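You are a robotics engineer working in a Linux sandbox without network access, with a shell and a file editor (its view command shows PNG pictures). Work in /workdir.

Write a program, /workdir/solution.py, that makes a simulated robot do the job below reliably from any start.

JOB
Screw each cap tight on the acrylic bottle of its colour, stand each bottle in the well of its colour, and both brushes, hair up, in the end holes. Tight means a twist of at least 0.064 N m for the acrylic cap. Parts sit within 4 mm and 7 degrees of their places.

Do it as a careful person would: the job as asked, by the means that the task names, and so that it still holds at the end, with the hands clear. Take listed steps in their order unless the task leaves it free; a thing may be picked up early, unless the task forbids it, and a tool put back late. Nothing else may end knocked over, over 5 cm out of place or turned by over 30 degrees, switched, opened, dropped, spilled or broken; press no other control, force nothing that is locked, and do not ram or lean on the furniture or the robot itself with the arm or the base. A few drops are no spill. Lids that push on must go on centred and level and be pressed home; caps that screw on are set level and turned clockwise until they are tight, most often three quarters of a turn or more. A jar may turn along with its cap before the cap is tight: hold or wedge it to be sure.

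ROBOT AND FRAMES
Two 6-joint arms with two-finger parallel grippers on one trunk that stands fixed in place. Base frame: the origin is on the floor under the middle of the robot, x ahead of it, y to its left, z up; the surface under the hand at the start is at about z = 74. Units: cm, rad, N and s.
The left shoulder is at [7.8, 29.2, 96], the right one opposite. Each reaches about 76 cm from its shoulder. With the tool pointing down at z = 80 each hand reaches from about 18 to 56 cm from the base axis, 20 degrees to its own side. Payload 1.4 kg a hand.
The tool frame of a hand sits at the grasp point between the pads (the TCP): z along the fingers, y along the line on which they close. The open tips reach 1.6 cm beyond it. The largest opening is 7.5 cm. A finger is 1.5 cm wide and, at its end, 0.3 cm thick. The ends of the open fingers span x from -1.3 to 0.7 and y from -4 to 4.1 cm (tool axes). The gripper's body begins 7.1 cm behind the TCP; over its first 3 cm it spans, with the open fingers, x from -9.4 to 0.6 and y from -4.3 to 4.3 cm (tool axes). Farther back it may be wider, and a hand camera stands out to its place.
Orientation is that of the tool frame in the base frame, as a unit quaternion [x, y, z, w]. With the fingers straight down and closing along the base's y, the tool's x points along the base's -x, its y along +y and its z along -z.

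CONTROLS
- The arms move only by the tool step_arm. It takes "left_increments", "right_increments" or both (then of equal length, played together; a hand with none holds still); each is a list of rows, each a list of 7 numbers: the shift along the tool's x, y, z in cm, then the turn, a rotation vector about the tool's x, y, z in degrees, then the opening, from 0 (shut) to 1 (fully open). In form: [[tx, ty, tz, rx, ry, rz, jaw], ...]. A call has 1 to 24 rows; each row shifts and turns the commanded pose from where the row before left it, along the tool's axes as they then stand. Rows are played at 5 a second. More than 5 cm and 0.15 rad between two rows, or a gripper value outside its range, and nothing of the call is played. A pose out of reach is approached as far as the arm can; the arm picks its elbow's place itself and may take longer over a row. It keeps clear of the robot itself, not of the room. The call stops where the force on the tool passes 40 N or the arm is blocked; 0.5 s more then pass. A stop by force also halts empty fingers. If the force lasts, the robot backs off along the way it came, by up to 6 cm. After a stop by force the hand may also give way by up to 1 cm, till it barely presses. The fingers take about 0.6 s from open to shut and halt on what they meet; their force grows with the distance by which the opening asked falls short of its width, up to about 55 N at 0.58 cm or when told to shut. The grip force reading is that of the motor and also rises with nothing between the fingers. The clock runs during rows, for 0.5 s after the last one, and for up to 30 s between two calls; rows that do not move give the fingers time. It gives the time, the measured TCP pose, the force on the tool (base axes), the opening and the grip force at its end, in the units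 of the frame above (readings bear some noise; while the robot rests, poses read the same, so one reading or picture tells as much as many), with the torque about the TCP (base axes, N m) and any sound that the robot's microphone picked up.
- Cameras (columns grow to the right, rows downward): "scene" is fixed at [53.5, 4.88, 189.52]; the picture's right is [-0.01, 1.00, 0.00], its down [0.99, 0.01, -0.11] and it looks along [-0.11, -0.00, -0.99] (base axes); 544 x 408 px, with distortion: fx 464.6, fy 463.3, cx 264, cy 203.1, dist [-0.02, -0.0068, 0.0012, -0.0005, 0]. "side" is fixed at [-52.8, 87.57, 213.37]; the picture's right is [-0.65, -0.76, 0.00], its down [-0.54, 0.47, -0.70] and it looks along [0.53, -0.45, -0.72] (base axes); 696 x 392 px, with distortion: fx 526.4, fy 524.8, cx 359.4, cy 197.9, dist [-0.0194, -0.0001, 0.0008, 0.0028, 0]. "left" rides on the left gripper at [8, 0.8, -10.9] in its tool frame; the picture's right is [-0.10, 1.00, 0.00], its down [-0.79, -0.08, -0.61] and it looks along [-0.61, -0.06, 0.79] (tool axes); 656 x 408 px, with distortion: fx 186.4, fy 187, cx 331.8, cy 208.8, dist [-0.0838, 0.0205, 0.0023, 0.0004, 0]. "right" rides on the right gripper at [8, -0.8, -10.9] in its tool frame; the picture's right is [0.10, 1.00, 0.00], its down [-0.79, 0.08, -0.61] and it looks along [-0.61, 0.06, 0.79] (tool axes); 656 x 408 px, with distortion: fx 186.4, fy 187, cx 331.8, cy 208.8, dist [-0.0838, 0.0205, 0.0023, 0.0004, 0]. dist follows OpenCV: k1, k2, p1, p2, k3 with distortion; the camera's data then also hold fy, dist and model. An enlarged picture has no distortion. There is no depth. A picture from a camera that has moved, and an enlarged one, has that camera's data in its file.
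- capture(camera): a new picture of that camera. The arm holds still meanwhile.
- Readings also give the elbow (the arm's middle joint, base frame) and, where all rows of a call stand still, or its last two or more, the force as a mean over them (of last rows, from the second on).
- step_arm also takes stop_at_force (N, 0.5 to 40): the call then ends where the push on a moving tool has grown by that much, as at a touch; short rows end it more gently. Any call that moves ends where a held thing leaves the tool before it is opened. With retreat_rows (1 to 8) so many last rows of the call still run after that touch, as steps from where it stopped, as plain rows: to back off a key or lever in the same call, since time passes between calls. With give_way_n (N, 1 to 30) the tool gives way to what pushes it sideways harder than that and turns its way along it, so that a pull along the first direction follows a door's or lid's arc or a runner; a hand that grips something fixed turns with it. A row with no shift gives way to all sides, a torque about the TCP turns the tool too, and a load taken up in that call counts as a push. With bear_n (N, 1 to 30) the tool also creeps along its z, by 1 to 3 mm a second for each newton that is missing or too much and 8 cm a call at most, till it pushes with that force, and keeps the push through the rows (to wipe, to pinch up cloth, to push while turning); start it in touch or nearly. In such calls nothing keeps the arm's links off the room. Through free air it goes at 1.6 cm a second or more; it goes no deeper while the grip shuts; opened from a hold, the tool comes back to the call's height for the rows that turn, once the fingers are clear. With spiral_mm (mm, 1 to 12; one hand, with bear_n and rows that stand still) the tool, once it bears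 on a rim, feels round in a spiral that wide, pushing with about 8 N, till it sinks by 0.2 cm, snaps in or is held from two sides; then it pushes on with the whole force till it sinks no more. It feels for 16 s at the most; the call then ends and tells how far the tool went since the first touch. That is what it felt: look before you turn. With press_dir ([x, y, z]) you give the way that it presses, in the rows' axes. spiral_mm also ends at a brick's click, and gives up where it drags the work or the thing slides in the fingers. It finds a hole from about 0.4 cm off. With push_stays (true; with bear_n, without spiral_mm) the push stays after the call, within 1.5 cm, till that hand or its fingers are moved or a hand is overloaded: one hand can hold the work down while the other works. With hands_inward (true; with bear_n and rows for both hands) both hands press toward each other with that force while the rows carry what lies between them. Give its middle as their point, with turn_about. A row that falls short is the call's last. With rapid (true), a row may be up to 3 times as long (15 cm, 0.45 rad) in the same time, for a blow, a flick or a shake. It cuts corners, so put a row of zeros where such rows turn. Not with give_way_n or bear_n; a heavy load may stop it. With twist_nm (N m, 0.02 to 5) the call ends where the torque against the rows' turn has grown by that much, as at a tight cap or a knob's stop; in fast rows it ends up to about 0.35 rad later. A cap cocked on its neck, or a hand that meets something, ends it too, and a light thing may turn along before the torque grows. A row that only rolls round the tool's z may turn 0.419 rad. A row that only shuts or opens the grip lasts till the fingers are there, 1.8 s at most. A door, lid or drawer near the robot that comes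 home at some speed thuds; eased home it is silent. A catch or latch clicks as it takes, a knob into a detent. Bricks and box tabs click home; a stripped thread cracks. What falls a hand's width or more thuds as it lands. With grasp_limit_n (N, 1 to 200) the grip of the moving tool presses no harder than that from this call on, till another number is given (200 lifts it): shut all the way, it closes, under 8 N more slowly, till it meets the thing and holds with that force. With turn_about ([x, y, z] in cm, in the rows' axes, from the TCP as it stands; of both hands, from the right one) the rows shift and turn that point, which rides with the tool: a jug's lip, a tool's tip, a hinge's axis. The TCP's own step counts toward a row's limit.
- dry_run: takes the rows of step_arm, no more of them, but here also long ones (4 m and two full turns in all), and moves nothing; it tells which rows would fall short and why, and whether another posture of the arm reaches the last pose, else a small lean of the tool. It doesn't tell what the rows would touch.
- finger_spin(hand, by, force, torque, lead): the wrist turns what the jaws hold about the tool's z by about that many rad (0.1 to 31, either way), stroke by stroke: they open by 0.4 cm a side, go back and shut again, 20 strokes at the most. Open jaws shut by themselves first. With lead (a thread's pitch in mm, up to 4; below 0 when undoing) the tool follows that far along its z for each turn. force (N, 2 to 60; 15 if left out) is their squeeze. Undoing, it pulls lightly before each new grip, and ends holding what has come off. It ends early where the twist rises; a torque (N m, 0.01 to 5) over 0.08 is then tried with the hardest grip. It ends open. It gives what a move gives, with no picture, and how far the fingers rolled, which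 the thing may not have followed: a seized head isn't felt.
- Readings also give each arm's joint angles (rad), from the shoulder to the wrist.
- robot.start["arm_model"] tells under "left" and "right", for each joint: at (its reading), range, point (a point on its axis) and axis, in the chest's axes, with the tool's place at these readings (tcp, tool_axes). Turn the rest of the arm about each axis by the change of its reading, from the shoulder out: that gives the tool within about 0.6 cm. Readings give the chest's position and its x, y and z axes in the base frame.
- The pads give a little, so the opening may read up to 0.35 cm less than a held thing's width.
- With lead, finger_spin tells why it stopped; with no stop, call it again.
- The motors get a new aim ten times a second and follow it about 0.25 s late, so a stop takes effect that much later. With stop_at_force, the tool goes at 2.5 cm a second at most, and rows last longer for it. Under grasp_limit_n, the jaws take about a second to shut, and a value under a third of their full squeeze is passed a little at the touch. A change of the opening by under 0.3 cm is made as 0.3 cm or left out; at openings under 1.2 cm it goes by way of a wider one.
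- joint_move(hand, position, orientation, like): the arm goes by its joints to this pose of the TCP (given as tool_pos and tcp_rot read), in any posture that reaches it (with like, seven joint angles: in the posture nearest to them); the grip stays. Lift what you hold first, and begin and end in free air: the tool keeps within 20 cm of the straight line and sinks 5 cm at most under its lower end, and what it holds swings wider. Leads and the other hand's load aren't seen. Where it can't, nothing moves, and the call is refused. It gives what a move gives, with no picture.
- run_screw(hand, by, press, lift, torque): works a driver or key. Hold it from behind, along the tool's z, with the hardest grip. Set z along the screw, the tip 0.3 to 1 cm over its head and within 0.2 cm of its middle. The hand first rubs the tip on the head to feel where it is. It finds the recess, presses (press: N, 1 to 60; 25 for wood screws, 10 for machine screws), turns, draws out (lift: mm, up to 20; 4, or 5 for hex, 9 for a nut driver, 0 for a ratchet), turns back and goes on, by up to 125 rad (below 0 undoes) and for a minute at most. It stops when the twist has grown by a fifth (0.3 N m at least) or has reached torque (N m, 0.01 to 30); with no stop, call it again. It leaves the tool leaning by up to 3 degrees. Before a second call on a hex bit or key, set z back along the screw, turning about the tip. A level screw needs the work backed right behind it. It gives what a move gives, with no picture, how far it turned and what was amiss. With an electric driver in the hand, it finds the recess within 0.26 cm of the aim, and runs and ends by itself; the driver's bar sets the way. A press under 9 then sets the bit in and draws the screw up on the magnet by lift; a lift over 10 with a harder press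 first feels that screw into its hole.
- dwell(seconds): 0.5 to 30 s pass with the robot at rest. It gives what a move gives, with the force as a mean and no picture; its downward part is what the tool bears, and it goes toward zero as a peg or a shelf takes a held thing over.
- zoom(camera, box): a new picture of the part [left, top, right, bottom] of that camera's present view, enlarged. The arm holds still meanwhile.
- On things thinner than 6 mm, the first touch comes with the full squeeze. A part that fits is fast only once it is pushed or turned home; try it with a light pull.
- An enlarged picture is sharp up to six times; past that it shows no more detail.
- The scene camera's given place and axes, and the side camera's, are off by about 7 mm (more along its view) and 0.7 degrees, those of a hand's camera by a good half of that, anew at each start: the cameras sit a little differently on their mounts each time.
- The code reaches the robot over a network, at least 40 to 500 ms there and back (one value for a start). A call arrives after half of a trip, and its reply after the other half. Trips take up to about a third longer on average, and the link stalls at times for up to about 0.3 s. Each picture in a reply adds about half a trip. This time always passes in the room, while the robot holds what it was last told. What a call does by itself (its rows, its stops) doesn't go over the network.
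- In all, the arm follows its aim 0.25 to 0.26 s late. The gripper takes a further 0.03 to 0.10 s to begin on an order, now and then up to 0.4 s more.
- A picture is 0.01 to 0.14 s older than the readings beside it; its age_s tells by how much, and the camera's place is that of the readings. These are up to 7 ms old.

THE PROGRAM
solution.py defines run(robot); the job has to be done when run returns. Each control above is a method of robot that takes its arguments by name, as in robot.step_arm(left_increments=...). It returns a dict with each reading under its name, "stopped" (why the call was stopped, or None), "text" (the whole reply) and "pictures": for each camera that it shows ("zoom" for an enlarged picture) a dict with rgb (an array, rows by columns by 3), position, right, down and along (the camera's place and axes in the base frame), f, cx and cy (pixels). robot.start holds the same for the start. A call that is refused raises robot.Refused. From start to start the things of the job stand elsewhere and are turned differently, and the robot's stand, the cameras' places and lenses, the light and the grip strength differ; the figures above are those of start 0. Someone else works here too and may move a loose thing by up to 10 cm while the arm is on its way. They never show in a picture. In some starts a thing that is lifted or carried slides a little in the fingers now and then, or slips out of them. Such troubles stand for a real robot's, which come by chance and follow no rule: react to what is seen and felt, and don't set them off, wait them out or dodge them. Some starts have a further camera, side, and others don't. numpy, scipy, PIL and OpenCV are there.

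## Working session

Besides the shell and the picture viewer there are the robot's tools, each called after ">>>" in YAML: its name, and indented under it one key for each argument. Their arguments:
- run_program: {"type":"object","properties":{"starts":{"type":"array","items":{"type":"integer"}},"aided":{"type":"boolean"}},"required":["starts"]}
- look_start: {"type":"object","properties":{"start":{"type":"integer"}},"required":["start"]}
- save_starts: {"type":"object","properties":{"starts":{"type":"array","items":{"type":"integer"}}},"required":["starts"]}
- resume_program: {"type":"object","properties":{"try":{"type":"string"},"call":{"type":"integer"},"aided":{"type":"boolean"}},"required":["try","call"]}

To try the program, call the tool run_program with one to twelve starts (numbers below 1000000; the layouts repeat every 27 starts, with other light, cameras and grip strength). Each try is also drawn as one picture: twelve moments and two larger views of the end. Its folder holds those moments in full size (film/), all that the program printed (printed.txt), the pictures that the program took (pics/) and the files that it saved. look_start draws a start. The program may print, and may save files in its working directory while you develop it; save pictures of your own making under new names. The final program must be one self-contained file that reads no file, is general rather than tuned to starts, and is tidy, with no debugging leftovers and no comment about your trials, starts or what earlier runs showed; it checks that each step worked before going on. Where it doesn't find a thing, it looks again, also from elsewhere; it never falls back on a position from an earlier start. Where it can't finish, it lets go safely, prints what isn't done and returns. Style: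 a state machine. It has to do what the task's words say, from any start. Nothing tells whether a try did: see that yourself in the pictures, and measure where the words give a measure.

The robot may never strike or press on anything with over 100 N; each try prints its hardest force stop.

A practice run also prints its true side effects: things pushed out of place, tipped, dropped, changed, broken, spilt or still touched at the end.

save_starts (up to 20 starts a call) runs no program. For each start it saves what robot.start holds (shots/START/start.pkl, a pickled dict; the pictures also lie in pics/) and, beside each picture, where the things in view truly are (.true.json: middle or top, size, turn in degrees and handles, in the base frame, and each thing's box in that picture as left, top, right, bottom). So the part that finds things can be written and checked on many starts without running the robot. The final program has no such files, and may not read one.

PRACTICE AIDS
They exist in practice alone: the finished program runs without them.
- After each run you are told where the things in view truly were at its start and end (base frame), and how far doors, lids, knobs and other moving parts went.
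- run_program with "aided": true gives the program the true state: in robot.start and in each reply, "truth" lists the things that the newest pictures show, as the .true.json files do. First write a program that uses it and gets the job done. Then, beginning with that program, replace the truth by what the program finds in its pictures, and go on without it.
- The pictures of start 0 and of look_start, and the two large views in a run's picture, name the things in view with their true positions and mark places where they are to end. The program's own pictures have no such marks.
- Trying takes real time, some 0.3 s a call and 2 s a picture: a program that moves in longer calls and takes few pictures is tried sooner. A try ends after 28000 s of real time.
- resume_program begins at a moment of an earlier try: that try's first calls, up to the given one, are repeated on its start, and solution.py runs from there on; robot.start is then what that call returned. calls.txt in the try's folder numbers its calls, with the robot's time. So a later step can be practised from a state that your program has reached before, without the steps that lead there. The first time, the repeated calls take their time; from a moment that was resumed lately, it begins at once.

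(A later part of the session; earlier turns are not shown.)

```bash
cd /workdir && cat parts/50_things* parts/60_scene*
```

```text
# ------------------------------------------------------------------ things


class Shape:
    """A solid of revolution. Places on it are given as (height above its foot, radius)."""

    def __init__(self, name, profile, lines, bodies, painted, grips, rim=None):
        self.name, self.profile, self.bodies, self.painted = name, np.array(profile), bodies, np.array(painted)
        self.rim = rim                          # the height of the cap's rim, if it is a bottle with its cap on
        self.length, self.radius = self.profile.max(0)
        self.grips = np.array(grips)            # height on the shape, depth along the tool's z, width, cost
        steps = np.diff(self.profile, axis=0)
        normals = unit(np.stack([-steps[:, 1], steps[:, 0]], 1))
        sides = [(*(corner + part * step), step[1] / step[0], way)
                 for corner, step in zip(self.profile, steps) if step[0] > 0.25 and corner[1] + step[1] > 0
                 for count in [int(step[0] / (0.2 + 0.04 * self.length)) + 1]
                 for part in (np.arange(count) + 0.5) / count for way in (-1, 1)]
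        rims = [(*corner, *before, *after, corner[0] in lines, angle)
                for corner, before, after in zip(self.profile[1:], normals, normals[1:])
                if corner[0] in lines or dot(before, after) < 0.97
                for angle in np.linspace(0, 2 * np.pi, int(10 + 14 * corner[1]), endpoint=False)]
        self.sides, self.rims = np.array(sides).T, np.array(rims).T

    def outline(self, middle, axis, eye):
        """Points on the silhouette and on lines of the surface, their tangents, and which ones face the eye."""
        middle, axis = middle[..., None, :], axis[..., None, :]
        foot = middle - axis * self.length / 2
        above = dot(eye - foot, axis)
        aside = eye - foot - above[..., None] * axis
        height, radius, slope, way = self.sides
        cosine = (radius + slope * (above - height)) / np.maximum(norm(aside), 1e-3)
        sine = way * np.sqrt(np.maximum(1 - cosine ** 2, 0))
        out = cosine.clip(-1, 1)[..., None] * unit(aside) + sine[..., None] * np.cross(axis, unit(aside))
        sides = foot + height[:, None] * axis + radius[:, None] * out, axis + slope[:, None] * out, np.abs(cosine) < 0.9

        height, radius, up_1, out_1, up_2, out_2, line, angle = self.rims
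        first, second = across(axis)
        cosine, sine = np.cos(angle)[:, None], np.sin(angle)[:, None]
        out = cosine * first + sine * second
        up, outward = above - height, dot(aside, out) - radius
        faces_1, faces_2 = up_1 * up + out_1 * outward, up_2 * up + out_2 * outward
        seen = (faces_1 * faces_2 < 0) | ((line > 0) & (np.minimum(faces_1, faces_2) > 0.25 * np.hypot(up, outward)))
        rims = foot + height[:, None] * axis + radius[:, None] * out, cosine * second - sine * first, seen
        return tuple(np.concatenate(pair, -1 if pair[0].dtype == bool else -2) for pair in zip(sides, rims))

    def paint_points(self, middle, axis, eye):
        """Points on the coloured parts, and which of them face the eye."""
        middle, axis = middle[..., None, :], axis[..., None, :]
        height, radius, angle = (a[:, None] for a in (*np.repeat(self.painted, 3, 0).T,
                                                      np.tile([-1.0, 0, 1], len(self.painted))))
        toward = unit(eye - middle - dot(eye - middle, axis)[..., None] * axis)
        out = np.cos(angle) * toward + np.sin(angle) * np.cross(axis, toward)
        return (middle + (height - self.length / 2) * axis + radius * out,
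                (height[:, 0] < self.length - 0.05) | (dot(unit(eye - middle), axis) > 0.15))


BODY_PROFILE = [(0, 0), (0, 1.5), (0.3, 1.75), (6.4, 1.75), (6.95, 1.63), (7.4, 1.32), (7.68, 0.97)]
CAP_PROFILE = [(0, 0), (0, 1.41), (1.4, 1.41), (1.95, 1.35), (2.1, 1.21), (2.11, 1.16), (2.12, 0)]
CAP_SET, CAP_TIGHT = 8.33, 7.73      # height of a cap's rim on its bottle, at both ends of the thread
CAP_GRIP, BODY_GRIP = (1.35, 0.9, 2.8, 0), (5.6, 0.7, 3.5, 0)


def bottle_with_cap(rim):
    return Shape("bottle", BODY_PROFILE + [(rim - 0.02, 0.97)] + [(rim + s, r) for s, r in CAP_PROFILE[1:]],
                 lines=[rim + 2.11], bodies=[(0, 7.4, 1.75), (7.4, rim + 2.15, 1.41)],
                 painted=[(6.7, 1.67), (7.1, 1.48), (rim + 2.12, 0.6)], grips=[(rim + 1.2, 0.9, 2.8, 0), BODY_GRIP],
                 rim=rim)


CAP = Shape("cap", CAP_PROFILE, lines=[2.11], bodies=[(0, 2.12, 1.41)], painted=[(2.12, 0.6), (2.12, -0.6)],
            grips=[CAP_GRIP, (1.5, 1.1, 2.8, 0.4)])
BOTTLE = Shape("bottle", BODY_PROFILE + [(8.8, 0.95), (8.81, 0.81), (8.82, 0)], lines=[8.81],
               bodies=[(0, 7.4, 1.75), (7.4, 8.8, 1.0)], painted=[(6.7, 1.67), (7.1, 1.48)],
               grips=[BODY_GRIP, (4.2, 0.7, 3.5, 0)])
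SCREWING = [bottle_with_cap(rim) for rim in np.linspace(CAP_SET, CAP_TIGHT, 4)]
LOOSE, CAPPED = SCREWING[0], SCREWING[-1]
BRUSH = Shape("brush", [(0, 0), (0.03, 0.15), (0.2, 0.3), (2.5, 0.4), (5, 0.47), (11, 0.53), (13.48, 0.47),
                        (13.5, 0.46), (15, 0.42), (19.5, 0)], lines=[13.48],
              bodies=[(0, 15.5, 0.5), (15.5, 19.5, 0.85)],
              painted=[(height, 0.15) for height in (0.6, 2, 3.5, 5, 8, 10.5, 12, 13)],
              grips=[(10.0, 0.8, 1.05, 0), (11.0, 0.8, 1.05, 0.1), (8.0, 0.8, 1.05, 0.1), (10.0, 1.3, 1.05, 0.5)])


@dataclass(eq=False)
class Thing:
    """A cap, bottle or brush. Its axis points from its foot to its top; `middle` is None while it is not found."""
    shape: Shape
    paint: int = None                   # the well that its colour belongs to
    middle: np.ndarray = None
    axis: np.ndarray = None
    capping: bool = False               # a bottle's cap has been set on it, but is not yet known to be tight
    turned: float = 0.0                 # rad by which that cap has been turned since
    failures: int = 0

    def __str__(self):
        return "a brush" if self.shape is BRUSH else f"the {self.shape.name} of well {self.paint + 1}"

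    def update(self, seen):
        self.shape, self.middle, self.axis = seen.shape, seen.middle, seen.axis

    def looks(self):
        """The shapes that it may have by now."""
        return [BOTTLE] + SCREWING if self.capping else [self.shape]

    def shaped(self, shape):
        return replace(self, shape=shape).put(self.at(0), self.axis)

    def at(self, height):
        return self.middle + (np.asarray(height, float)[..., None] - self.shape.length / 2) * self.axis

    def put(self, foot, axis=UP):
        """The thing as it would be with its foot at a place."""
        return replace(self, middle=foot + axis * self.shape.length / 2, axis=axis)

    def carried(self, tcp, axes):
        """A thing given in tool axes, in the base frame."""
        return replace(self, middle=tcp + axes @ self.middle, axis=axes @ self.axis)

    def seen_from(self, tcp, axes):
        return replace(self, middle=(self.middle - tcp) @ axes, axis=self.axis @ axes)

    def tilt(self):
        return angle_between(self.axis, UP)

    def is_askew(self):
        """Whether it is a cap that leans on an edge, and would drop onto its rim on a level place."""
        return self.shape is CAP and 0.1 < self.tilt() < 0.6

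    def is_overturned(self):
        return self.shape is CAP and self.tilt() > 1.2

    def as_gripped(self):
        return replace(self, axis=UP) if self.is_askew() else self

    def distance(self, points):
        """Negative for points well inside the thing itself."""
        height = (points - self.at(0)) @ self.axis
        return norm(points - self.at(height)) - np.interp(height, *self.shape.profile.T, left=0, right=0) + 0.03

    def solids(self):
        axes = np.column_stack([*across(self.axis), self.axis])
        return [Solid(self.at((low + high) / 2), axes, np.array([radius, radius, (high - low) / 2]), True)
                for low, high, radius in self.shape.bodies]

    def balls(self):
        radius = max(self.shape.radius, 0.8)
        heights = np.linspace(0.5 * radius, self.shape.length - 0.5 * radius, int(self.shape.length / radius) + 1)
        return self.at(heights), np.full(len(heights), 1.1 * radius)

    def corners(self, margin):
        reach = self.shape.radius + margin
        return np.vstack([cube(end, reach) for end in self.at([self.shape.radius, min(self.shape.length - 1, 14)])])
# ------------------------------------------------------------------- scene

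BOARD_HALF, BOARD_OFFSET = np.array([16.5, 40.0, 0.3]), -4.6
REST_HEIGHT, REST_BARS = 1.17, [4.1, 12.9]     # the rest on which the brushes lie, and where its bars cross them
CEILING = 86.0                          # above all that stands on the board, except for the brushes
MOST_FAILURES = 6                       # after so many, a thing is left alone
EVERYWHERE = np.array([300.0, 300.0, 50.0])


class Scene:
    """What is known of the workplace."""

    def __init__(self, arms):
        self.arms, self.stand, self.board, self.hues, self.rests = arms, None, None, None, []
        self.caps = [Thing(CAP, paint) for paint in range(5)]
        self.bottles = [Thing(BOTTLE, paint) for paint in range(5)]
        self.brushes = [Thing(BRUSH), Thing(BRUSH)]

    def things(self):
        """A cap that is on its bottle counts as part of it."""
        loose = [cap for cap, bottle in zip(self.caps, self.bottles) if bottle.shape is BOTTLE]
        return self.bottles + self.brushes + loose

    def missing(self):
        return [thing for thing in self.things() if thing.middle is None]

    def usable(self):
        return [thing for thing in self.things() if thing.middle is not None and thing.failures < MOST_FAILURES]

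    @contextmanager
    def hiding(self, things):
        """The scene as it would be without some things."""
        places = [thing.middle for thing in things]
        for thing in things:
            thing.middle = None
        try:
            yield
        finally:
            for thing, place in zip(things, places):
                thing.middle = place

    def homes(self, thing):
        """Where the foot of a thing may be at the end."""
        return {CAPPED: self.stand.wells()[thing.paint or 0][None], BRUSH: self.stand.holes()}.get(thing.shape, [])

    def is_home(self, thing):
        return thing.middle is not None and thing.tilt() < 0.12 and any(
            norm(thing.at(0) - foot) < 0.9 for foot in self.homes(thing))

    def lay_rests(self):
        """Put in the bars of the rest under the brushes that lie on it."""
        for brush in self.brushes:
            if brush.middle is not None and brush.tilt() > 1.4 and brush.middle[2] > BOARD_Z + REST_HEIGHT \
                    and all(rest.distance(brush.at(REST_BARS)).min() > 1.0 for rest in self.rests):
                axes = about(2, np.arctan2(brush.axis[1], brush.axis[0]))
                self.rests += [Solid(bar * [1, 1, 0] + BOARD_Z * UP, axes, np.array([0.55, 2.4, 1.65]))
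                               for bar in brush.at(REST_BARS)]

    def lay_board(self):
        self.board = Solid(self.stand.at([BOARD_OFFSET, 0, -BOARD_HALF[2]]), self.stand.axes, BOARD_HALF)

    def on_board(self, x, y, z):
        return self.board.centre * [1, 1, 0] + np.stack(grid(x, y, z), 1) @ self.board.axes.T

    def inside_board(self, points):
        """How far points lie inside the board's rim."""
        return (BOARD_HALF - np.abs((points - self.board.centre) @ self.board.axes))[..., :2].min(-1)

    def support(self, points):
        return np.where(self.inside_board(points) > 0, BOARD_Z, TABLE_Z)

    def settled(self, thing):
        """A thing that stands about upright on the board or the table, set exactly so."""
        foot = thing.at(0) * [1, 1, 0] + self.support(thing.at(0)) * UP
        return thing.put(foot) if thing.tilt() < 0.1 and norm(foot - thing.at(0)) < 0.35 else thing

    def solids(self, without=()):
        """All that stands on the table."""
        found = [Solid(np.array([0, 0, TABLE_Z - EVERYWHERE[2]]), np.eye(3), EVERYWHERE)] + self.rests
        if self.stand is not None:
            found += [self.board] + self.stand.solids()
        return found + self.clutter(without)

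    def clutter(self, without=()):
        return [solid for thing in self.things() if thing.middle is not None and thing not in without
                for solid in thing.solids()]

    def room_at(self, point):
        """How far a point is from anything known but the brushes' rest."""
        return min(solid.distance(point) for solid in self.solids() if solid not in self.rests)

    def depth_of(self, goal):
        """How far the foot of a thing at a goal lies below the rim of a well, a hole or a neck."""
        return next(rise for rise in np.arange(0, 20, 0.05) if self.room_at(goal.at(0) + (rise + 0.02) * UP) > 0)

    def landmarks(self, eye):
        """Points on the edges of the stand and the board that an eye can see, and their tangents."""
        corners = self.on_board(*np.outer(BOARD_HALF[:2], [-1, 1]), BOARD_Z)[[0, 1, 3, 2, 0]]
        edges = [self.stand.edges(eye)]
        for start, end in zip(corners, corners[1:]):
            drop = (BOARD_Z - TABLE_Z) * UP * (np.cross(end - start, eye - start)[2] > 0)
            edges.append(straight_edge(start - drop, end - drop, int(norm(end - start))))
        points, tangents = (np.vstack(part) for part in zip(*edges))
        seen = in_sight(points, eye, self.solids())
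        return points[seen], tangents[seen]

    def backdrop(self):
        """The space behind the board, where a leaflet or anything else may stand."""
        if self.board is None:
            return Solid(np.array([100.0, 0, 75]), np.eye(3), np.array([50.0, 150, 30]))
        axes = self.board.axes @ about(1, 0.35)
        foot = self.on_board(BOARD_HALF[0] + 1.8, 0, TABLE_Z)[0]
        return Solid(foot + axes @ [40, 0, 14], axes, np.array([40.0, 150, 15]))

    def obstacles(self, arm, without=()):
        """All that an arm has to keep clear of while the other one is parked."""
        q = backward(arm.side, np.array([25.0, 15 * arm.side, 80]), TOOL_DOWN)
        shift = arm.pose(q)[0] - forward(arm.side, q)[0]
        robot = [Solid(np.array([3.5, 0, 81]) + shift, np.eye(3), np.array([11.9, 44, 3.4]))]
        robot += [Solid(arm_root(side) + shift - 12 * UP, np.eye(3), np.array([5.5, 5.5, height]), True)
                  for side, height in ((arm.side, 17), (-arm.side, 28))]
        return self.solids(without) + robot + [self.backdrop()]

    def other_arms(self, arm):
        return [Solid(centre, np.eye(3), np.full(3, radius), True)
                for other in self.arms if other is not arm and not other.parked
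                for centre, radius in zip(*other.balls(other.q, other.gap)) if radius > 0.4]


def ceiling(height):
    return Solid(np.array([0, 0, height - EVERYWHERE[2]]), np.eye(3), EVERYWHERE)


def clearance(arm, q, gap, solids, load=None):
    """For each set of joint angles, how near the arm comes to the solids; 2 stands for anything more."""
    centres, radii = arm.balls(q, gap, load)
    centres = np.ascontiguousarray(np.moveaxis(centres, -2, 0)).reshape(len(radii), -1, 3)
    gaps = np.full(centres.shape[1], 2.0)
    if len(gaps):
        low, high = centres.min(1) - radii[:, None] - 2, centres.max(1) + radii[:, None] + 2
        for solid in solids:
            reach = np.abs(solid.axes) @ solid.half
            near = np.all((low < solid.centre + reach) & (high > solid.centre - reach), -1)
            if near.any():
                gaps = np.minimum(gaps, (solid.distance(centres[near]) - radii[near, None]).min(0))
    return gaps.reshape(np.shape(q)[:-1])


def in_sight(points, eye, solids):
    steps = np.minimum(0.3 * 1.18 ** np.arange(30), 0.9 * norm(eye - points)[..., None])
    rays = points[..., None, :] + steps[..., None] * unit(eye - points)[..., None, :]
    clear = np.ones(points.shape[:-1], bool)
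    for solid in solids:
        clear &= solid.distance(rays).min(-1) > -0.03
    return clear
```

```bash
cd /workdir && cat parts/70_planning* parts/85_eyes*
```

```text
# ---------------------------------------------------------------- planning

BACK_OFF = 3.2                          # cm before a grasp
JAW_ROOM, RELEASE_ROOM = 1.6, 0.9       # cm by which the jaws are wider than a thing, before and after holding it
LEAST_ROOM, LEAST_CLEARANCE = 0.06, 0.15
TOWARD_CAMERA = unit([8, 0, -10.9])     # from the TCP, in tool axes
AZIMUTHS = degrees(0, 345, 15)
TURNING_STEP = np.radians(10)
TUCKED = backward(1, arm_root(1) + [25, 0, 4], TOOL_DOWN)[1:]


@dataclass
class Transfer:
    """One way to take a thing to a goal."""
    arm: Arm
    thing: Thing
    goal: Thing
    held: Thing                         # the thing in tool axes
    width: float
    pick: np.ndarray                    # joint angles at the grasp
    cost: float
    onto: Thing = None                  # the bottle, if the goal is on its neck


def frame_of(axis):
    return np.stack([*across(axis), axis], -1)


def holds_of(thing):
    """Ways in which a thing can lie between the jaws: (the thing in tool axes, its width there, a cost)."""
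    axes = about(1, degrees(-175, 180, 5)) @ -UP
    end_on = (np.abs(axes @ TOWARD_CAMERA) > 0.87) & (thing.shape is not CAP)       # and thus hard to measure
    return [(replace(thing, middle=depth * UP + (thing.shape.length / 2 - height) * axis, axis=axis), width, fee + more)
            for height, depth, width, fee in thing.shape.grips for axis, more in zip(axes, 1.5 * end_on)]


def pose_to_hold(thing, held, axes):
    """The tool pose nearest to the given axes at which what is held coincides with a thing."""
    axes = turn_onto(axes @ held.axis, thing.axis) @ axes
    return thing.middle - axes @ held.middle, axes


def best_poses(arm, thing, holds, spare, solids, strictness=1.0):
    """For each hold, the cost and the joint angles of the best way to have the hand on a thing."""
    helds, widths, fees = (np.array(part)[:, None] for part in zip(*holds))
    frames = frame_of(np.array([held.axis for held in helds[:, 0]]))
    axes = frame_of(thing.axis) @ about(2, AZIMUTHS) @ inverse(frames)[:, None]
    tcp = thing.middle - apply(axes, np.array([held.middle for held in helds[:, 0]])[:, None])
    q = arm.joints(np.stack([tcp, tcp - BACK_OFF * axes[..., 2], tcp + 4.5 * UP, tcp + 8 * UP]), axes)
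    if thing.shape is not BRUSH or thing.tilt() > 0.5:
        q[3] = np.where(joint_room(q[3])[..., None] > joint_room(q[2])[..., None].clip(0, 0.3), q[3], q[2])
    room, lean = joint_room(q).min(0), np.arccos(np.clip(-axes[..., 2, 2], -1, 1))
    clear = np.zeros(room.shape)
    for width in np.unique(widths):
        trial = (room > strictness * LEAST_ROOM) & (lean < 1.6) & (widths == width)
        clear[trial] = np.vstack([clearance(arm, q[:, trial], width + spare, solids),
                                  clearance(arm, q[:2, trial], width + spare, thing.solids())]).min(0)
    cost = (3 * np.maximum(0.3 - room, 0) + 0.7 * np.maximum(1.0 - clear, 0) + 0.25 * lean + 0.3 * lean ** 2
            + 0.06 * np.abs(q[0, ..., 5]) + 0.1 * np.abs(q[0, ..., 4] - np.pi / 2) + fees)
    if thing.shape is CAP and thing.middle[2] > BOARD_Z + CAP_SET:
        cost += 6 * np.maximum(lean - 0.2, 0)           # it takes a straight push to seat a cap
    cost = np.where(clear > strictness * LEAST_CLEARANCE, cost, np.inf)
    best = np.arange(len(holds)), cost.argmin(1)
    return cost[best], q[0][best]


def turning_arc(scene, arm, bottle, without):
    """Tool axes along a clockwise stroke round the cap of a bottle; None if there is little room for one."""
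    outward = np.arctan2(*(bottle.middle - arm_root(arm.side))[1::-1])
    height, depth, width, _ = CAP_GRIP
    axes = tool_axes(outward - TURNING_STEP * np.arange(-12, 13), 0.0)
    q = arm.joints(bottle.at(CAP_TIGHT + height + depth + np.array([[0], [BACK_OFF]])), axes)
    free = joint_room(q).min(0) > 0.1
    free[free] = clearance(arm, q[0, free], width + JAW_ROOM, scene.obstacles(arm, without)) > 0.4
    runs = np.split(np.arange(len(free)), np.flatnonzero(np.diff(free)) + 1)
    longest = max(runs, key=lambda run: free[run].sum())
    return axes[longest[max(len(longest) // 2 - 8, 0):][:16]] if free[longest].sum() >= 13 else None


def turners(scene, bottle, without):
    """The arms that can turn the cap of a bottle where it stands, each with its stroke, the best first."""
    if bottle.tilt() > 0.1 or scene.inside_board(bottle.middle) < 2.2:
        return []
    arcs = [(arm, turning_arc(scene, arm, bottle, without)) for arm in scene.arms]
    return sorted([(arm, arc) for arm, arc in arcs if arc is not None],
                  key=lambda option: 0.1 * abs(norm(bottle.middle - arm_root(option[0].side)) - 36) - len(option[1]))


def free_places(scene, thing, toward, count):
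    """Free places on the board with their costs, the handiest for a thing on its way toward a point first."""
    feet = scene.on_board(np.arange(-13, 14, 2.0), np.arange(-36, 37, 2.0), BOARD_Z)
    solids = [solid for solid in scene.solids([thing]) if solid.half.max() < 30]
    room = np.min([solid.distance(feet + height * UP) for solid in solids for height in (0.5, 1.6)], axis=0)
    reach = [norm((feet - arm_root(side))[:, :2]) for side in (np.sign(thing.middle[1]), np.sign(toward[1]))]
    cost = (0.25 * np.maximum(7 - room, 0) + 0.15 * np.maximum(7 - scene.inside_board(feet), 0)
            + 0.1 * np.maximum(27 - feet[:, 0], 0) + 0.005 * (norm(feet - toward) + norm(feet - thing.middle)))
    order = np.argsort(cost + sum(0.05 * np.maximum(np.abs(r - 35) - 8, 0) for r in reach))
    chosen = []
    for i in order[room[order] > 3.4]:
        if len(chosen) < count and all(norm(feet[i] - other) > 5 for other, _ in chosen):
            chosen.append((feet[i], cost[i]))
    return chosen


def stopovers(scene, thing, toward):
    """Poses in which a thing can be set down, with their costs: first none, then standing ones, then lying ones."""
    yield []
    if thing.shape is not BRUSH:
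        yield [(thing.put(foot), cost) for foot, cost in free_places(scene, thing, toward, 22)]
    solids = [solid for solid in scene.solids([thing]) if solid.half.max() < 30]
    lying = [(replace(thing, middle=foot + thing.shape.radius * UP, axis=axis), cost + 1)
             for foot, cost in free_places(scene, thing, toward, 7) for axis in about(2, AZIMUTHS[::3]) @ [1.0, 0, 0]]
    yield [(pose, cost) for pose, cost in lying if min(s.distance(pose.balls()[0]).min() for s in solids) > 2.5]


def next_transfer(scene, thing, toward, goal=None, suits=None):
    """The first step of the cheapest way to take a thing to a goal, or else to any free place that suits."""
    holds = holds_of(thing)
    obstacles = [scene.obstacles(arm, [thing]) for arm in scene.arms]

    def ways(pose, spare):
        options = [best_poses(arm, pose, holds, spare, solids) for arm, solids in zip(scene.arms, obstacles)]
        return [np.concatenate(part) for part in zip(*options)]

    first, picks = ways(thing.as_gripped(), JAW_ROOM)
    first = first + np.random.default_rng(thing.failures).uniform(0, 0.4 * thing.failures, len(first))
    poses, costs, fees, ends, best = [], [], [], [], None
    if goal is not None:
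        poses, costs, fees, ends = [goal], [1.3 * ways(goal, RELEASE_ROOM)[0]], [0.0], [0.0]
    for more in stopovers(scene, thing, toward) if np.isfinite(first).any() else []:
        for pose, fee in more:
            poses, costs, fees = poses + [pose], costs + [ways(pose, JAW_ROOM)[0]], fees + [fee]
            ends.append(0.0 if goal is None and pose.tilt() < 0.1 and suits(pose) else np.inf)
        if not poses:
            continue
        table, left = np.array(costs), np.array(ends)
        for _ in range(2):
            left = np.minimum(left, (1 + (table[:, None] + table).min(2) ** 2 + fees + left).min(1))
        total = 1 + (first + table) ** 2 + (fees + left)[:, None]
        place, way = np.unravel_index(total.argmin(), total.shape)
        if np.isfinite(total[place, way]):
            arm, hold = divmod(way, len(holds))
            best = Transfer(scene.arms[arm], thing, poses[place], *holds[hold][:2], picks[way], total[place, way])
            if best.cost < (12 if more or thing.shape is BRUSH else 2.8):
                break
    return best


def toward_capping(scene, bottle, cap):
    """The next transfer on the way to having a cap on its bottle, at a place where it can be turned."""
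    def turnable(pose):
        return bool(turners(scene, pose, [bottle, cap]))

    if not turnable(bottle):
        return next_transfer(scene, bottle, bottle.middle if cap.middle is None else cap.middle, suits=turnable)
    if cap.is_askew():
        return next_transfer(scene, cap, bottle.middle, suits=lambda pose: True)
    goal = cap.put(bottle.at(CAP_SET))
    transfer = next_transfer(scene, cap, bottle.middle, goal)
    return transfer and replace(transfer, onto=bottle if transfer.goal is goal else None)


def toward_home(scene, thing):
    """The next transfer on the way to a bottle's well, or to the handier of the free holes."""
    free = [foot for foot in scene.homes(thing)
            if all(solid.distance(foot + 7.5 * UP) > 0 for solid in scene.clutter([thing]))]
    transfers = [next_transfer(scene, thing, foot, thing.put(foot)) for foot in free]
    return min(filter(None, transfers), key=lambda transfer: transfer.cost, default=None)


def handiest(scene, arm, goals):
    """Of some goals with their costs, the best for what a hand holds, and the joint angles there."""
    solids, hold = scene.obstacles(arm), [(arm.load, arm.gap, 0.0)]
    options = [(*best_poses(arm, goal, hold, RELEASE_ROOM, solids, 0.3), goal, fee) for goal, fee in goals]
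    cost, q, goal, _ = min(options, key=lambda option: option[0][0] + option[3])
    if np.isinf(cost[0]):
        raise Trouble(f"the {arm.name} hand can't set down the {goal.shape.name} as it holds it")
    return goal, q[0]


def make_room(scene, plan, things):
    """A transfer that takes away a neighbour which keeps a plan for some things from working."""
    def distance(other):
        return min(norm(other.middle - thing.middle) for thing in things if thing.middle is not None)

    def works_without(others):
        with scene.hiding(others):
            return plan(scene, *things) is not None

    near = sorted([other for other in scene.usable() if other not in things and not scene.is_home(other)
                   and distance(other) < 22], key=distance)
    if not near or not works_without(near):
        return None
    near = [other for other in near if works_without([other])] or near
    transfers = (next_transfer(scene, other, other.middle, suits=lambda pose: distance(pose) > 22) for other in near)
    return next(filter(None, transfers), None)


def rise(arm, q, height):
    """Joint angles up from q until hand and load are above a height, giving way where the reach ends."""
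    tcp, axes = arm.pose(q)
    centres, radii = arm.balls(q, arm.opening, arm.load)
    lift = max(height - (centres[:, 2] - radii).min(), 0)
    shifts = np.array(sorted(np.arange(-10, 16, 0.5), key=abs))[:, None] * unit((arm_root(arm.side) - tcp) * [1, 1, 0])
    options = arm.joints(tcp + np.linspace(0, lift, int(lift) + 2)[:, None, None] * UP + shifts, axes)
    fits = joint_room(options) > min(LEAST_ROOM, joint_room(q) - 0.005)
    return options[np.arange(len(options)), fits.argmax(1)] if fits.any(1).all() else None


def route(scene, arm, goal):
    """A path of joint angles to a goal: up, over everything, and down."""
    solids = scene.obstacles(arm) + scene.other_arms(arm)
    here, there = clearance(arm, np.array([arm.q, goal]), arm.opening, solids, arm.load)
    allowed = min(here - 0.1, there - 0.1, 0.2)
    for extra in (0, 2, 5, 9, 13) if there > -0.15 else ():
        up, down = rise(arm, arm.q, CEILING + extra), rise(arm, goal, CEILING + extra)
        if up is None or down is None or \
                clearance(arm, np.vstack([up, down]), arm.opening, solids, arm.load).min() < allowed:
            continue
        tucked = [np.append(q[0], TUCKED + [-0.02 * extra, 0, 0, 0, 0]) for q in (up[-1], down[-1])]
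        for stations in ([up[-1], down[-1]], [up[-1], (tucked[0] + tucked[1]) / 2, down[-1]],
                         [up[-1], *tucked, down[-1]]):
            over = np.vstack([np.linspace(a, b, 30) for a, b in zip(stations, stations[1:])])
            clear = clearance(arm, over, arm.opening, solids + [ceiling(CEILING - 1.5)], arm.load)
            if clear.min() > min(1.0, clear[0] - 0.05, clear[-1] - 0.05):
                return np.vstack([up, over, down[::-1]])
    raise Trouble(f"no free way for the {arm.name} arm")


def parking(arm):
    return np.append(-np.pi / 2, TUCKED)


def viewpoints(scene, arm, target, distances, steepness, rng):
    """Joint angles, and the camera's places, at which a hand camera has a target in the clear part of its view."""
    count = 4000
    axes = tool_axes(rng.uniform(-2.2, 2.2, count), rng.uniform(-0.35, 1.2, count))
    axes = axes @ about(0, rng.uniform(-0.45, 0.45, count))
    eyes = target - axes @ unit([-0.2, 0, 1]) * rng.uniform(*distances, (count, 1))
    q = arm.joints(eyes - axes @ arm.camera.mount_place, axes)
    usable = np.flatnonzero((joint_room(q) > 0.15) & (unit(eyes - target)[:, 2] > steepness))[:500]
    usable = usable[clearance(arm, q[usable], FULL_GAP, scene.obstacles(arm) + [ceiling(CEILING + 1)]) > 1.9]
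    return q[usable], eyes[usable]
# ----------------------------------------------------------------- looking

STAND_COUNT = 130                       # edge points that make a view of the whole stand trustworthy


class Surveyor:
    """Moves the hands through free air, and uses the cameras to keep the scene up to date."""

    def __init__(self, robot):
        self.arms = [Arm(robot, name) for name in ("left", "right")]
        self.scene, self.overhead = Scene(self.arms), Camera(robot, "scene")
        self.rng = np.random.default_rng(0)
        self.located = {arm: [] for arm in self.arms}       # views that each arm's errors are learnt from

    def park(self, arm):
        if not arm.parked:
            arm.follow(route(self.scene, arm, parking(arm)))
            arm.parked = True

    def park_both(self):
        for arm in sorted(self.arms, key=lambda arm: -arm.side * arm.pose()[0][1]):
            self.park(arm)

    def move(self, arm, q, stride=3.0):
        """Take a hand to joint angles, with the other hand out of the way."""
        self.park(next(other for other in self.arms if other is not arm))
        if arm.parked:
            arm.anchor()                # a stop of the other arm resets this one's commanded pose, too
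        arm.follow(route(self.scene, arm, q), stride)

    def look_at(self, points, distances, earlier):
        """A picture of the points by the nearer hand, from another side than earlier ones; None if out of reach."""
        target = points.mean(0)
        arm = min(self.arms, key=lambda arm: norm(target - arm_root(arm.side)))
        q, eyes = viewpoints(self.scene, arm, target, distances, 0.55, self.rng)
        if not len(q):
            return None
        rays = unit(eyes - target)
        others = [unit(view.place - target) for view in earlier if view.shows(view.project(target))]
        novelty = np.min([np.full(len(q), 0.7)] + [angle_between(rays, other) for other in others], axis=0)
        self.move(arm, q[np.argmax(0.6 * rays[:, 2] - 0.12 * norm(q - arm.q) + novelty)])
        view = arm.camera.look(points)
        if locate_camera(self.scene, view, (0.012, 0.35), self.rng):
            self.located[arm].append(view)
        return view

    def look_down(self, points):
        """A picture by the overhead camera, with the arms masked."""
        view = self.overhead.look(points)
        view.hidden = np.zeros(view.rgb.shape[:2], np.float32)
        for arm in self.arms:
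            joints = np.vstack([*forward(arm.side, arm.q)[2], arm.camera.pose_at(arm.q)[0]])
            for centre in np.vstack([np.linspace(a, b, 9) for a, b in zip(joints, joints[1:])]):
                cv2.circle(view.hidden, view.project(centre).astype(int).tolist(), int(7 * view.scale_at(centre)), 1, -1)
        return view

    def stands_in_view(self, look):
        """Poses at which pictures show the stand, each with its picture."""
        for candidate in stand_candidates(look(np.stack(grid([20, 70], [-45, 45], BOARD_Z), 1))):
            view = look(candidate.corners(3))
            stand = fit_stand(candidate, view, [], 0.8, self.rng)
            if stand:
                yield stand, view

    def find_stand(self):
        """Look for the stand on its board from above and, failing that, with each hand."""
        scene = self.scene
        for arm in [None] + self.arms:
            if arm:
                self.move(arm, backward(arm.side, np.array([30, 12 * arm.side, 112]), tool_axes(-0.3 * arm.side, 0.8)))
            for scene.stand, view in self.stands_in_view(arm.camera.look if arm else self.look_down):
                scene.lay_board()
                if locate_camera(scene, view, (0.012, 0.7), self.rng) > STAND_COUNT:
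                    if not arm:
                        self.overhead.adopt(view)
                    return
            scene.stand = scene.board = None
        raise Trouble("the stand is not to be found")

    def follow_stand(self):
        """Find the stand anew if it has been moved on its board."""
        view = self.look_down(self.scene.stand.corners(3))
        if not fit_stand(self.scene.stand, view, self.scene.clutter(), 0.3, self.rng):
            self.scene.stand = next(self.stands_in_view(self.look_down), [self.scene.stand])[0]

    def calibrate(self, arm):
        """Learn an arm's errors from pictures of the stand in many postures."""
        stand, postures = self.scene.stand, []
        views = self.located[arm] = []
        arm.errors = arm.USUAL_ERRORS
        for _ in range(16):
            target = stand.at([0, self.rng.uniform(-4, 4), DECK_HEIGHT])
            q, eyes = viewpoints(self.scene, arm, target, (21, 30), 0.6, self.rng)
            q = q[stand.local(eyes)[:, 0] < 4]
            if not len(q):
                continue
            apart = norm((q[:, None] - postures) * [2, 1, 1, 1, 1.5, 0.7]).min(1) if postures else -norm(q - q.mean(0))
            postures.append(q[apart.argmax()])
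            self.move(arm, postures[-1])
            view = arm.camera.look(stand.corners(4 if len(views) < 2 else 2))
            if locate_camera(self.scene, view, (0.015, 0.4) if views else (0.05, 1.5), self.rng) > STAND_COUNT:
                views.append(view)
                if arm.calibrate(views) < 2.5 and len(views) >= 8:
                    return
        raise Trouble(f"the {arm.name} hand's camera doesn't make out the stand")

    def sweep(self):
        """Pictures of the board and the table round it, from above and by both hands."""
        scene, views = self.scene, []
        self.park_both()
        self.follow_stand()
        tiles = [self.look_down(scene.on_board([x - 14, x + 14], [y - 16, y + 16], BOARD_Z))
                 for x, y in zip(*grid([-10, 10], [-42, -14, 14, 42]))]
        for view in tiles:
            locate_camera(scene, view, (0.002, 0.15), self.rng)
        for y, x in zip(*grid([-42, -21, 0, 21, 42], [-9, 9])):
            view = self.look_at(scene.on_board([x - 13, x + 13], [y - 13, y + 13], BOARD_Z + 2), (26, 33), views)
            views += [view] if view else []
        return tiles + views

    def survey(self, views=()):
        """Check all known things and look for the others; where a spot stays unclear, from nearer by."""
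        scene, views = self.scene, list(views) + self.sweep()
        for arm in self.arms:
            self.located[arm] = self.located[arm][:8] + self.located[arm][8:][-16:]
            arm.calibrate(self.located[arm])
        review(scene, views, self.rng)
        for spot in search(scene, views, self.rng, False)[:6]:
            if scene.missing() and scene.room_at(spot) > 1.5:
                near = []
                for _ in range(3):
                    near += filter(None, [self.look_at(cube(spot, 7), (20, 26), near)])
                search(scene, near, self.rng, True)
        if scene.missing():
            search(scene, views, self.rng, True)
```

```bash
cd /workdir && cat parts/90_hands* parts/95_job*
```

```text
# ------------------------------------------------------------------ skills

GRIP_FORCE, HARDEST_GRIP = 22, 200      # N
SEATING_PUSH = 6
TURNING_PUSH, HARDEST_PUSH = 27, 33     # N; the push wedges a bottle on the board, so that it doesn't turn along
TWIST = 0.068                           # N m at which a stroke ends
PITCH = 0.3                             # cm that a cap sinks in one turn
THREAD = 2 * np.pi * (CAP_SET - CAP_TIGHT) / PITCH
TCP = np.zeros(3)


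class Worker(Surveyor):
    """Takes things, sets them down and turns caps, checking each step by camera and by feel."""

    def come_over(self, arm, q, place):
        """Take a hand high above joint angles, and check that the things round a place are still there."""
        way = rise(arm, q, CEILING)
        if way is None:
            raise Trouble(f"the {arm.name} arm can't come down there")
        self.move(arm, way[-1])
        view = arm.camera.look(np.vstack([cube(place, 11), cube(arm.pose()[0], 3)]))
        for thing in self.scene.things():
            if thing.middle is not None and norm(thing.middle - place) < 24:
                sighting = refit(self.scene, thing, [view], self.rng, arm.load_solids())
                if sighting and sighting.is_absent():
                    thing.middle = None
                    raise Trouble(f"{thing} is no longer where it was")
        return view

    def inspect(self, arm, thing, view=None, shapes=None):
        """Measure a resting thing from close by."""
        view = view or arm.camera.look(thing.corners(1))
        solids, guess = self.scene.solids([thing]) + arm.load_solids(), self.scene.settled(thing)
        for shift in (0.25, 0.8):
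            sighting = max((fit_thing(guess.shaped(shape), [view], solids, resting_spread(guess, shift), self.rng)
                            for shape in shapes or thing.looks()), key=Sighting.merit)
            if sighting.fits():
                return thing.update(sighting.thing)
        thing.middle = None
        raise Trouble(f"{thing} is not to be seen where it should be")

    def inspect_load(self, arm, view):
        """Measure how a thing lies in the fingers; gives how far its ends have slid, or None if it isn't made out."""
        before, pose = arm.load, arm.pose()
        sightings = [fit_thing(before.carried(*pose), [view], [], spread, self.rng, pose[1][:, 1])
                     for spread in ((0.06, 0.1, 0.1, 0.008, 0.015), (0.1, 0.5, 0.6, 0.02, 0.2))]
        best = sightings[int(sightings[1].fit.count() > 1.15 * sightings[0].fit.count())]
        if not best.fits():
            return None
        arm.load = best.thing.seen_from(*pose)
        return norm(arm.load.at([0, before.shape.length]) - before.at([0, before.shape.length])).max()

    def approach(self, arm, tcp, axes, thing, width):
        """Bring the open jaws to just short of a grasp."""
        q = arm.joints(tcp - BACK_OFF * axes[:, 2], axes)
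        self.come_over(arm, q, thing.middle)
        arm.grip(width + JAW_ROOM, GRIP_FORCE)
        self.move(arm, q, 2.0)

    def close_on(self, arm, tcp, axes, thing, width, force):
        if arm.settle(arm.glide(tcp, axes, 0.8), 0.09, TCP) > 0.45:
            arm.glide(tcp - BACK_OFF * axes[:, 2], axes)
            raise Trouble(f"the fingers don't get round {thing}")
        arm.grip(0, force)
        if abs(arm.gap + 0.1 - width) > 0.4:
            raise Trouble(f"the fingers have missed {thing}")

    def pick(self, transfer):
        arm, thing = transfer.arm, transfer.thing
        tcp, axes = arm.pose(transfer.pick)
        self.approach(arm, tcp, axes, thing, transfer.width)
        for _ in range(3):
            self.inspect(arm, thing)
            planned, (tcp, axes) = tcp, pose_to_hold(thing.as_gripped(), transfer.held, axes)
            if clearance(arm, arm.joints(tcp, axes), arm.gap, self.scene.obstacles(arm, [thing])) < -0.15:
                raise Trouble(f"there is no room for the fingers at {thing}")
            if norm(tcp - planned) < 0.35:
                break
            arm.glide(tcp - BACK_OFF * axes[:, 2], axes)
        self.close_on(arm, tcp, axes, thing, transfer.width, GRIP_FORCE)
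        held = thing.seen_from(*arm.pose())
        arm.load = replace(held, middle=held.middle * [1, 0, 1], axis=unit(held.axis * [1, 0, 1]))
        thing.middle = None

    def hover(self, goal):
        """The height above a goal at which a load leaves a clear view of it."""
        return max(self.scene.depth_of(goal) + 1.6, 4.2)

    def bring(self, arm, goals):
        """Carry the load to a little above the handiest of some goals; gives that goal."""
        for _ in range(4):
            goal, q = handiest(self.scene, arm, goals)
            tcp, axes = arm.pose(q)
            above = arm.joints(tcp + self.hover(goal) * UP, axes)
            if (self.inspect_load(arm, self.come_over(arm, above, goal.middle)) or 0) < 0.5:
                self.move(arm, above, 2.0)
                return goal
        raise Trouble(f"{arm.load} keeps sliding in the fingers")

    def line_up(self, arm, goal, onto=None):
        """Measure the load and its goal in one picture, and bring one just over the other; gives the tool's goal."""
        scene, depth = self.scene, self.scene.depth_of(goal)
        for _ in range(4):
            target = onto.corners(0.5) if onto else cube(goal.at(depth), 5 * scene.is_home(goal))
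            view, seen = arm.camera.look(np.vstack([arm.carried().corners(0.8), target])), goal
            if self.inspect_load(arm, view) is None and depth:
                raise Trouble(f"{arm.load} is not to be seen in the fingers")
            if onto:
                self.inspect(arm, onto, view, [BOTTLE])
                seen = goal.put(onto.at(CAP_SET))
            elif scene.is_home(goal):
                stand = fit_stand(scene.stand, view, scene.clutter() + arm.load_solids(), 0.25, self.rng)
                if stand is None:
                    raise Trouble("the stand is not to be seen where it should be")
                seen = goal.put(stand.at(scene.stand.local(goal.at(0))))
            tcp, axes = pose_to_hold(seen, arm.load, arm.pose()[1])
            if norm((arm.carried().at(0) - seen.at(0))[:2]) < 0.4:
                arm.settle(arm.glide(tcp + (depth + 0.35) * UP, axes, 0.6), 0.07 if depth else 0.2, arm.load.at(0))
                return tcp, axes
            arm.settle(arm.glide(tcp + self.hover(goal) * UP, axes), 0.15, arm.load.at(0))
        raise Trouble(f"{arm.load} can't be lined up with its place")

    def lower(self, arm, goal):
        """Take the load down to its goal; if it meets a rim, lift it and line it up anew."""
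        depth = self.scene.depth_of(goal)
        for _ in range(4):
            tcp, axes = self.line_up(arm, goal)
            for height in [depth - 0.9] * int(depth > 1) + [-0.12]:
                arm.glide(tcp + height * UP, axes, 0.4)
                if arm.pose()[0][2] - tcp[2] - height > 0.5:
                    break
            else:
                return
            arm.glide(tcp + self.hover(goal) * UP, axes)
        raise Trouble(f"{arm.load} doesn't go into its place")

    def hangs_on(self, arm, bottle):
        """Whether a bottle has come up with the cap in the hand."""
        cap = arm.carried()
        poses = [bottle, bottle.put(cap.at(-CAP_SET), cap.axis)]
        view = arm.camera.look(np.vstack([thing.corners(0.5) for thing in (bottle, cap)]))
        standing, hanging = (fit_thing(pose, [view], self.scene.solids([bottle]) + cap.solids(),
                                       (0.1, 0.1, 0.08, 0.015, 0.015), self.rng) for pose in poses)
        return hanging.fits() and hanging.merit() > standing.merit()

    def seat(self, arm, goal, bottle):
        """Press the cap in the hand onto a bottle's neck, until a light pull shows that the thread has taken it."""
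        bottle.capping, bottle.turned = True, 0.0
        for attempt in range(5):
            tcp, axes = self.line_up(arm, goal, bottle)
            arm.glide(tcp + 0.15 * UP, axes, 0.4)
            arm.glide(tcp - 0.05 * attempt * UP, axes, 0.4, SEATING_PUSH)
            for lift in (1.2, self.hover(goal)):
                arm.glide(tcp + lift * UP, axes, 0.6)
                if self.hangs_on(arm, bottle):
                    arm.glide(tcp - 0.1 * UP, axes, 0.4)
                    return bottle.update(bottle.shaped(LOOSE))
        bottle.capping = False
        raise Trouble(f"{arm.load} doesn't take on its bottle")

    def let_go(self, arm):
        """Open the fingers a little and draw them back."""
        tcp, axes = arm.pose()
        arm.load = None
        arm.grip(arm.gap + RELEASE_ROOM)
        arm.glide(tcp - BACK_OFF * axes[:, 2], axes)

    def place(self, arm, thing, goals, onto=None):
        goal = self.bring(arm, goals)
        if onto:
            self.seat(arm, goal, onto)
        else:
            self.lower(arm, goal)
            thing.update(goal)
        self.let_go(arm)
        self.inspect(arm, onto or thing, shapes=onto and SCREWING)

    def put_down_here(self, arm):
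        """Lower the load onto whatever lies under it, and let go."""
        tcp, axes = arm.pose()
        path = arm.joints(tcp - np.arange(0, 40, 0.2)[:, None] * UP, axes)
        free = (joint_room(path) > 0) & (clearance(arm, path, arm.gap, self.scene.obstacles(arm), arm.load) > -0.6)
        if free[0]:
            arm.follow(path[:free.argmin()], 0.8)
        self.let_go(arm)

    def stroke(self, arm, tcp, arc, push):
        """Press the gripped cap down and turn it along an arc; gives the angle and whether the twist ended it."""
        sinking = np.outer(np.arange(len(arc)) * TURNING_STEP * PITCH / (2 * np.pi), UP)
        path = arm.joints(tcp - sinking, arc)
        arm.follow(path[:1], push=push)
        stopped = arm.send(arm.aims_along(path, 2.0, 0.125, push), twist_nm=TWIST)
        if stopped and "torque" not in stopped:
            raise Trouble(f"the {arm.name} arm was stopped: {stopped}")
        angle = norm(to_vector(arm.pose()[1] @ arc[0].T))
        if not stopped:
            arm.follow(path[-1:])
        arm.grip(CAP_GRIP[2] + JAW_ROOM)
        if stopped:
            arm.anchor()
        arm.follow(arm.joints(tcp, arc[min(int(angle / TURNING_STEP), len(arc) - 1)::-1]))
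        return angle, bool(stopped)

    def tighten(self, bottle, arm, arc):
        """Turn a cap stroke by stroke to the end of its thread, until the twist has ended the strokes repeatedly."""
        height, depth, width, _ = CAP_GRIP
        self.approach(arm, bottle.at(bottle.shape.rim + height + depth), arc[0], bottle, width)
        stops = 0
        while stops < (2 if bottle.turned > THREAD - 0.7 else 3) and bottle.turned < THREAD + 2.6:
            self.inspect(arm, bottle, shapes=SCREWING)
            tcp, left = bottle.at(bottle.shape.rim + height + depth), THREAD - bottle.turned
            self.close_on(arm, tcp, arc[0], bottle, width, HARDEST_GRIP)
            steps = 3 if stops else max(int(left / TURNING_STEP) + 2, 3)
            angle, stopped = self.stroke(arm, tcp, arc[:steps + 1], TURNING_PUSH if left > 0 else HARDEST_PUSH)
            bottle.turned += angle
            stops = stops + stopped if stopped or left < 0.7 else 0
        arm.glide(arm.pose()[0] + BACK_OFF * UP, arc[0])
        self.inspect(arm, bottle, shapes=SCREWING)
        if bottle.shape not in SCREWING[-2:]:
            bottle.turned = THREAD * (CAP_SET - bottle.shape.rim) / (CAP_SET - CAP_TIGHT)
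            raise Trouble(f"the cap on {bottle} has not come down")
        bottle.update(bottle.shaped(CAPPED))
        bottle.capping = False
# ----------------------------------------------------------- state machine

MOST_STEPS, MOST_SEARCHES, MOST_SETBACKS = 300, 3, 12


class State(Enum):
    START, SURVEY, CHOOSE, PICK, PLACE, TIGHTEN, RECOVER, VERIFY, FINISH, DONE = range(10)


class Job:
    """Each state is a method of the same name that gives the next state."""

    def __init__(self, robot):
        self.worker = Worker(robot)
        self.scene, self.state = self.worker.scene, State.START
        self.early_views = []               # pictures from before the first survey
        self.subject = None                 # the thing that is being worked on
        self.transfer, self.origin, self.turning = None, None, None
        self.searches = 0                   # surveys since anything was last moved
        self.setbacks = 0                   # troubles since a step last went well

    def run(self):
        steps = 0
        while self.state is not State.DONE:
            steps += 1
            if steps > MOST_STEPS or self.setbacks > MOST_SETBACKS:
                self.state = State.FINISH
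            try:
                self.state = getattr(self, self.state.name.lower())()
            except Exception as trouble:        # whatever went wrong, the hands have to be freed
                print(f"{self.state.name}: {trouble}")
                self.setbacks += 1
                if self.subject:
                    self.subject.failures += 1
                self.state, self.subject = State.DONE if self.state is State.FINISH else State.RECOVER, None
        for line in self.undone() or ["All caps are tight, and all bottles and brushes stand in their places."]:
            print(line)

    def start(self):
        worker = self.worker
        for arm in worker.arms:
            arm.anchor()
        worker.park_both()
        self.scene.stand = self.scene.board = None
        worker.find_stand()
        for arm in worker.arms[::-1]:
            worker.calibrate(arm)
        self.early_views = [view for views in worker.located.values() for view in views]
        self.scene.hues = self.scene.stand.hues(self.early_views)
        return State.SURVEY

    def survey(self):
        self.searches += 1
        views, self.early_views = self.early_views, []
        self.worker.survey(views)
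        self.scene.lay_rests()
        return State.SURVEY if self.scene.missing() and self.searches < MOST_SEARCHES else State.CHOOSE

    def choose(self):
        """Caps come first, then the wells, then the brushes; what can't be done now is passed over."""
        scene, usable, self.subject = self.scene, self.scene.usable(), None
        bottles = [bottle for bottle in scene.bottles if bottle in usable]
        loose = [bottle for bottle in bottles if bottle.capping and bottle.shape is not BOTTLE]
        for bottle in loose:
            self.turning = next(iter(turners(scene, bottle, [bottle])), None)
            if self.turning:
                self.subject = bottle
                return State.TIGHTEN
        pairs = [(bottle, scene.caps[bottle.paint]) for bottle in bottles
                 if bottle in loose or scene.caps[bottle.paint] in usable]
        homeless = [thing for thing in usable if not thing.capping and not scene.is_home(thing)]
        for plan, cases in ((toward_capping, pairs),
                            (toward_home, [[thing] for thing in homeless if thing.shape is CAPPED]),
                            (toward_home, [[thing] for thing in homeless if thing.shape is BRUSH])):
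            transfers = chain((plan(scene, *case) for case in cases), (make_room(scene, plan, case) for case in cases))
            self.transfer = next(filter(None, transfers), None)
            if self.transfer:
                self.subject, self.origin = self.transfer.thing, replace(self.transfer.thing)
                return State.PICK
        return State.VERIFY

    def pick(self):
        self.searches = 0
        self.worker.pick(self.transfer)
        return State.PLACE

    def place(self):
        transfer = self.transfer
        self.worker.place(transfer.arm, transfer.thing, [(transfer.goal, 0.0)], transfer.onto)
        self.setbacks = 0
        return State.CHOOSE

    def tighten(self):
        self.searches = 0
        self.worker.tighten(self.subject, *self.turning)
        self.setbacks = 0
        return State.CHOOSE

    def recover(self):
        self.free_hands(self.setbacks < 4)
        return State.START if self.scene.hues is None else State.SURVEY

    def free_hands(self, with_care):
        """Set down what a hand still holds, and take the open fingers away from whatever they are at."""
        worker, origin = self.worker, self.origin
        for arm in [arm for arm in worker.arms if not arm.parked]:
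            arm.anchor()
            if arm.load is not None and arm.gap > 0.5 and with_care:
                places = [*chain(*stopovers(self.scene, origin, origin.middle)), (origin.as_gripped(), 1.0)]
                worker.place(arm, self.transfer.thing, places)
            elif arm.load is not None and arm.gap > 0.5:
                worker.put_down_here(arm)
            elif arm.opening == 0:
                worker.let_go(arm)

    def verify(self):
        views, stand = [], self.scene.stand
        for y in (-10, 10, 0):
            views += filter(None, [self.worker.look_at(cube(stand.at([0, y, 7]), 10), (27, 34), views)])
        review(self.scene, views, self.worker.rng)
        return State.SURVEY if self.undone() and self.searches < MOST_SEARCHES else State.FINISH

    def finish(self):
        self.free_hands(False)
        self.worker.park_both()
        return State.DONE

    def undone(self):
        scene = self.scene
        lines = [f"Not done: the cap on {bottle} is not tight." for bottle in scene.bottles
                 if bottle.shape is not CAPPED or bottle.capping]
        return lines + [f"Not done: {thing} is not in its place." for thing in scene.bottles + scene.brushes
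                        if not scene.is_home(thing)]


def run(robot):
    Job(robot).run()
```

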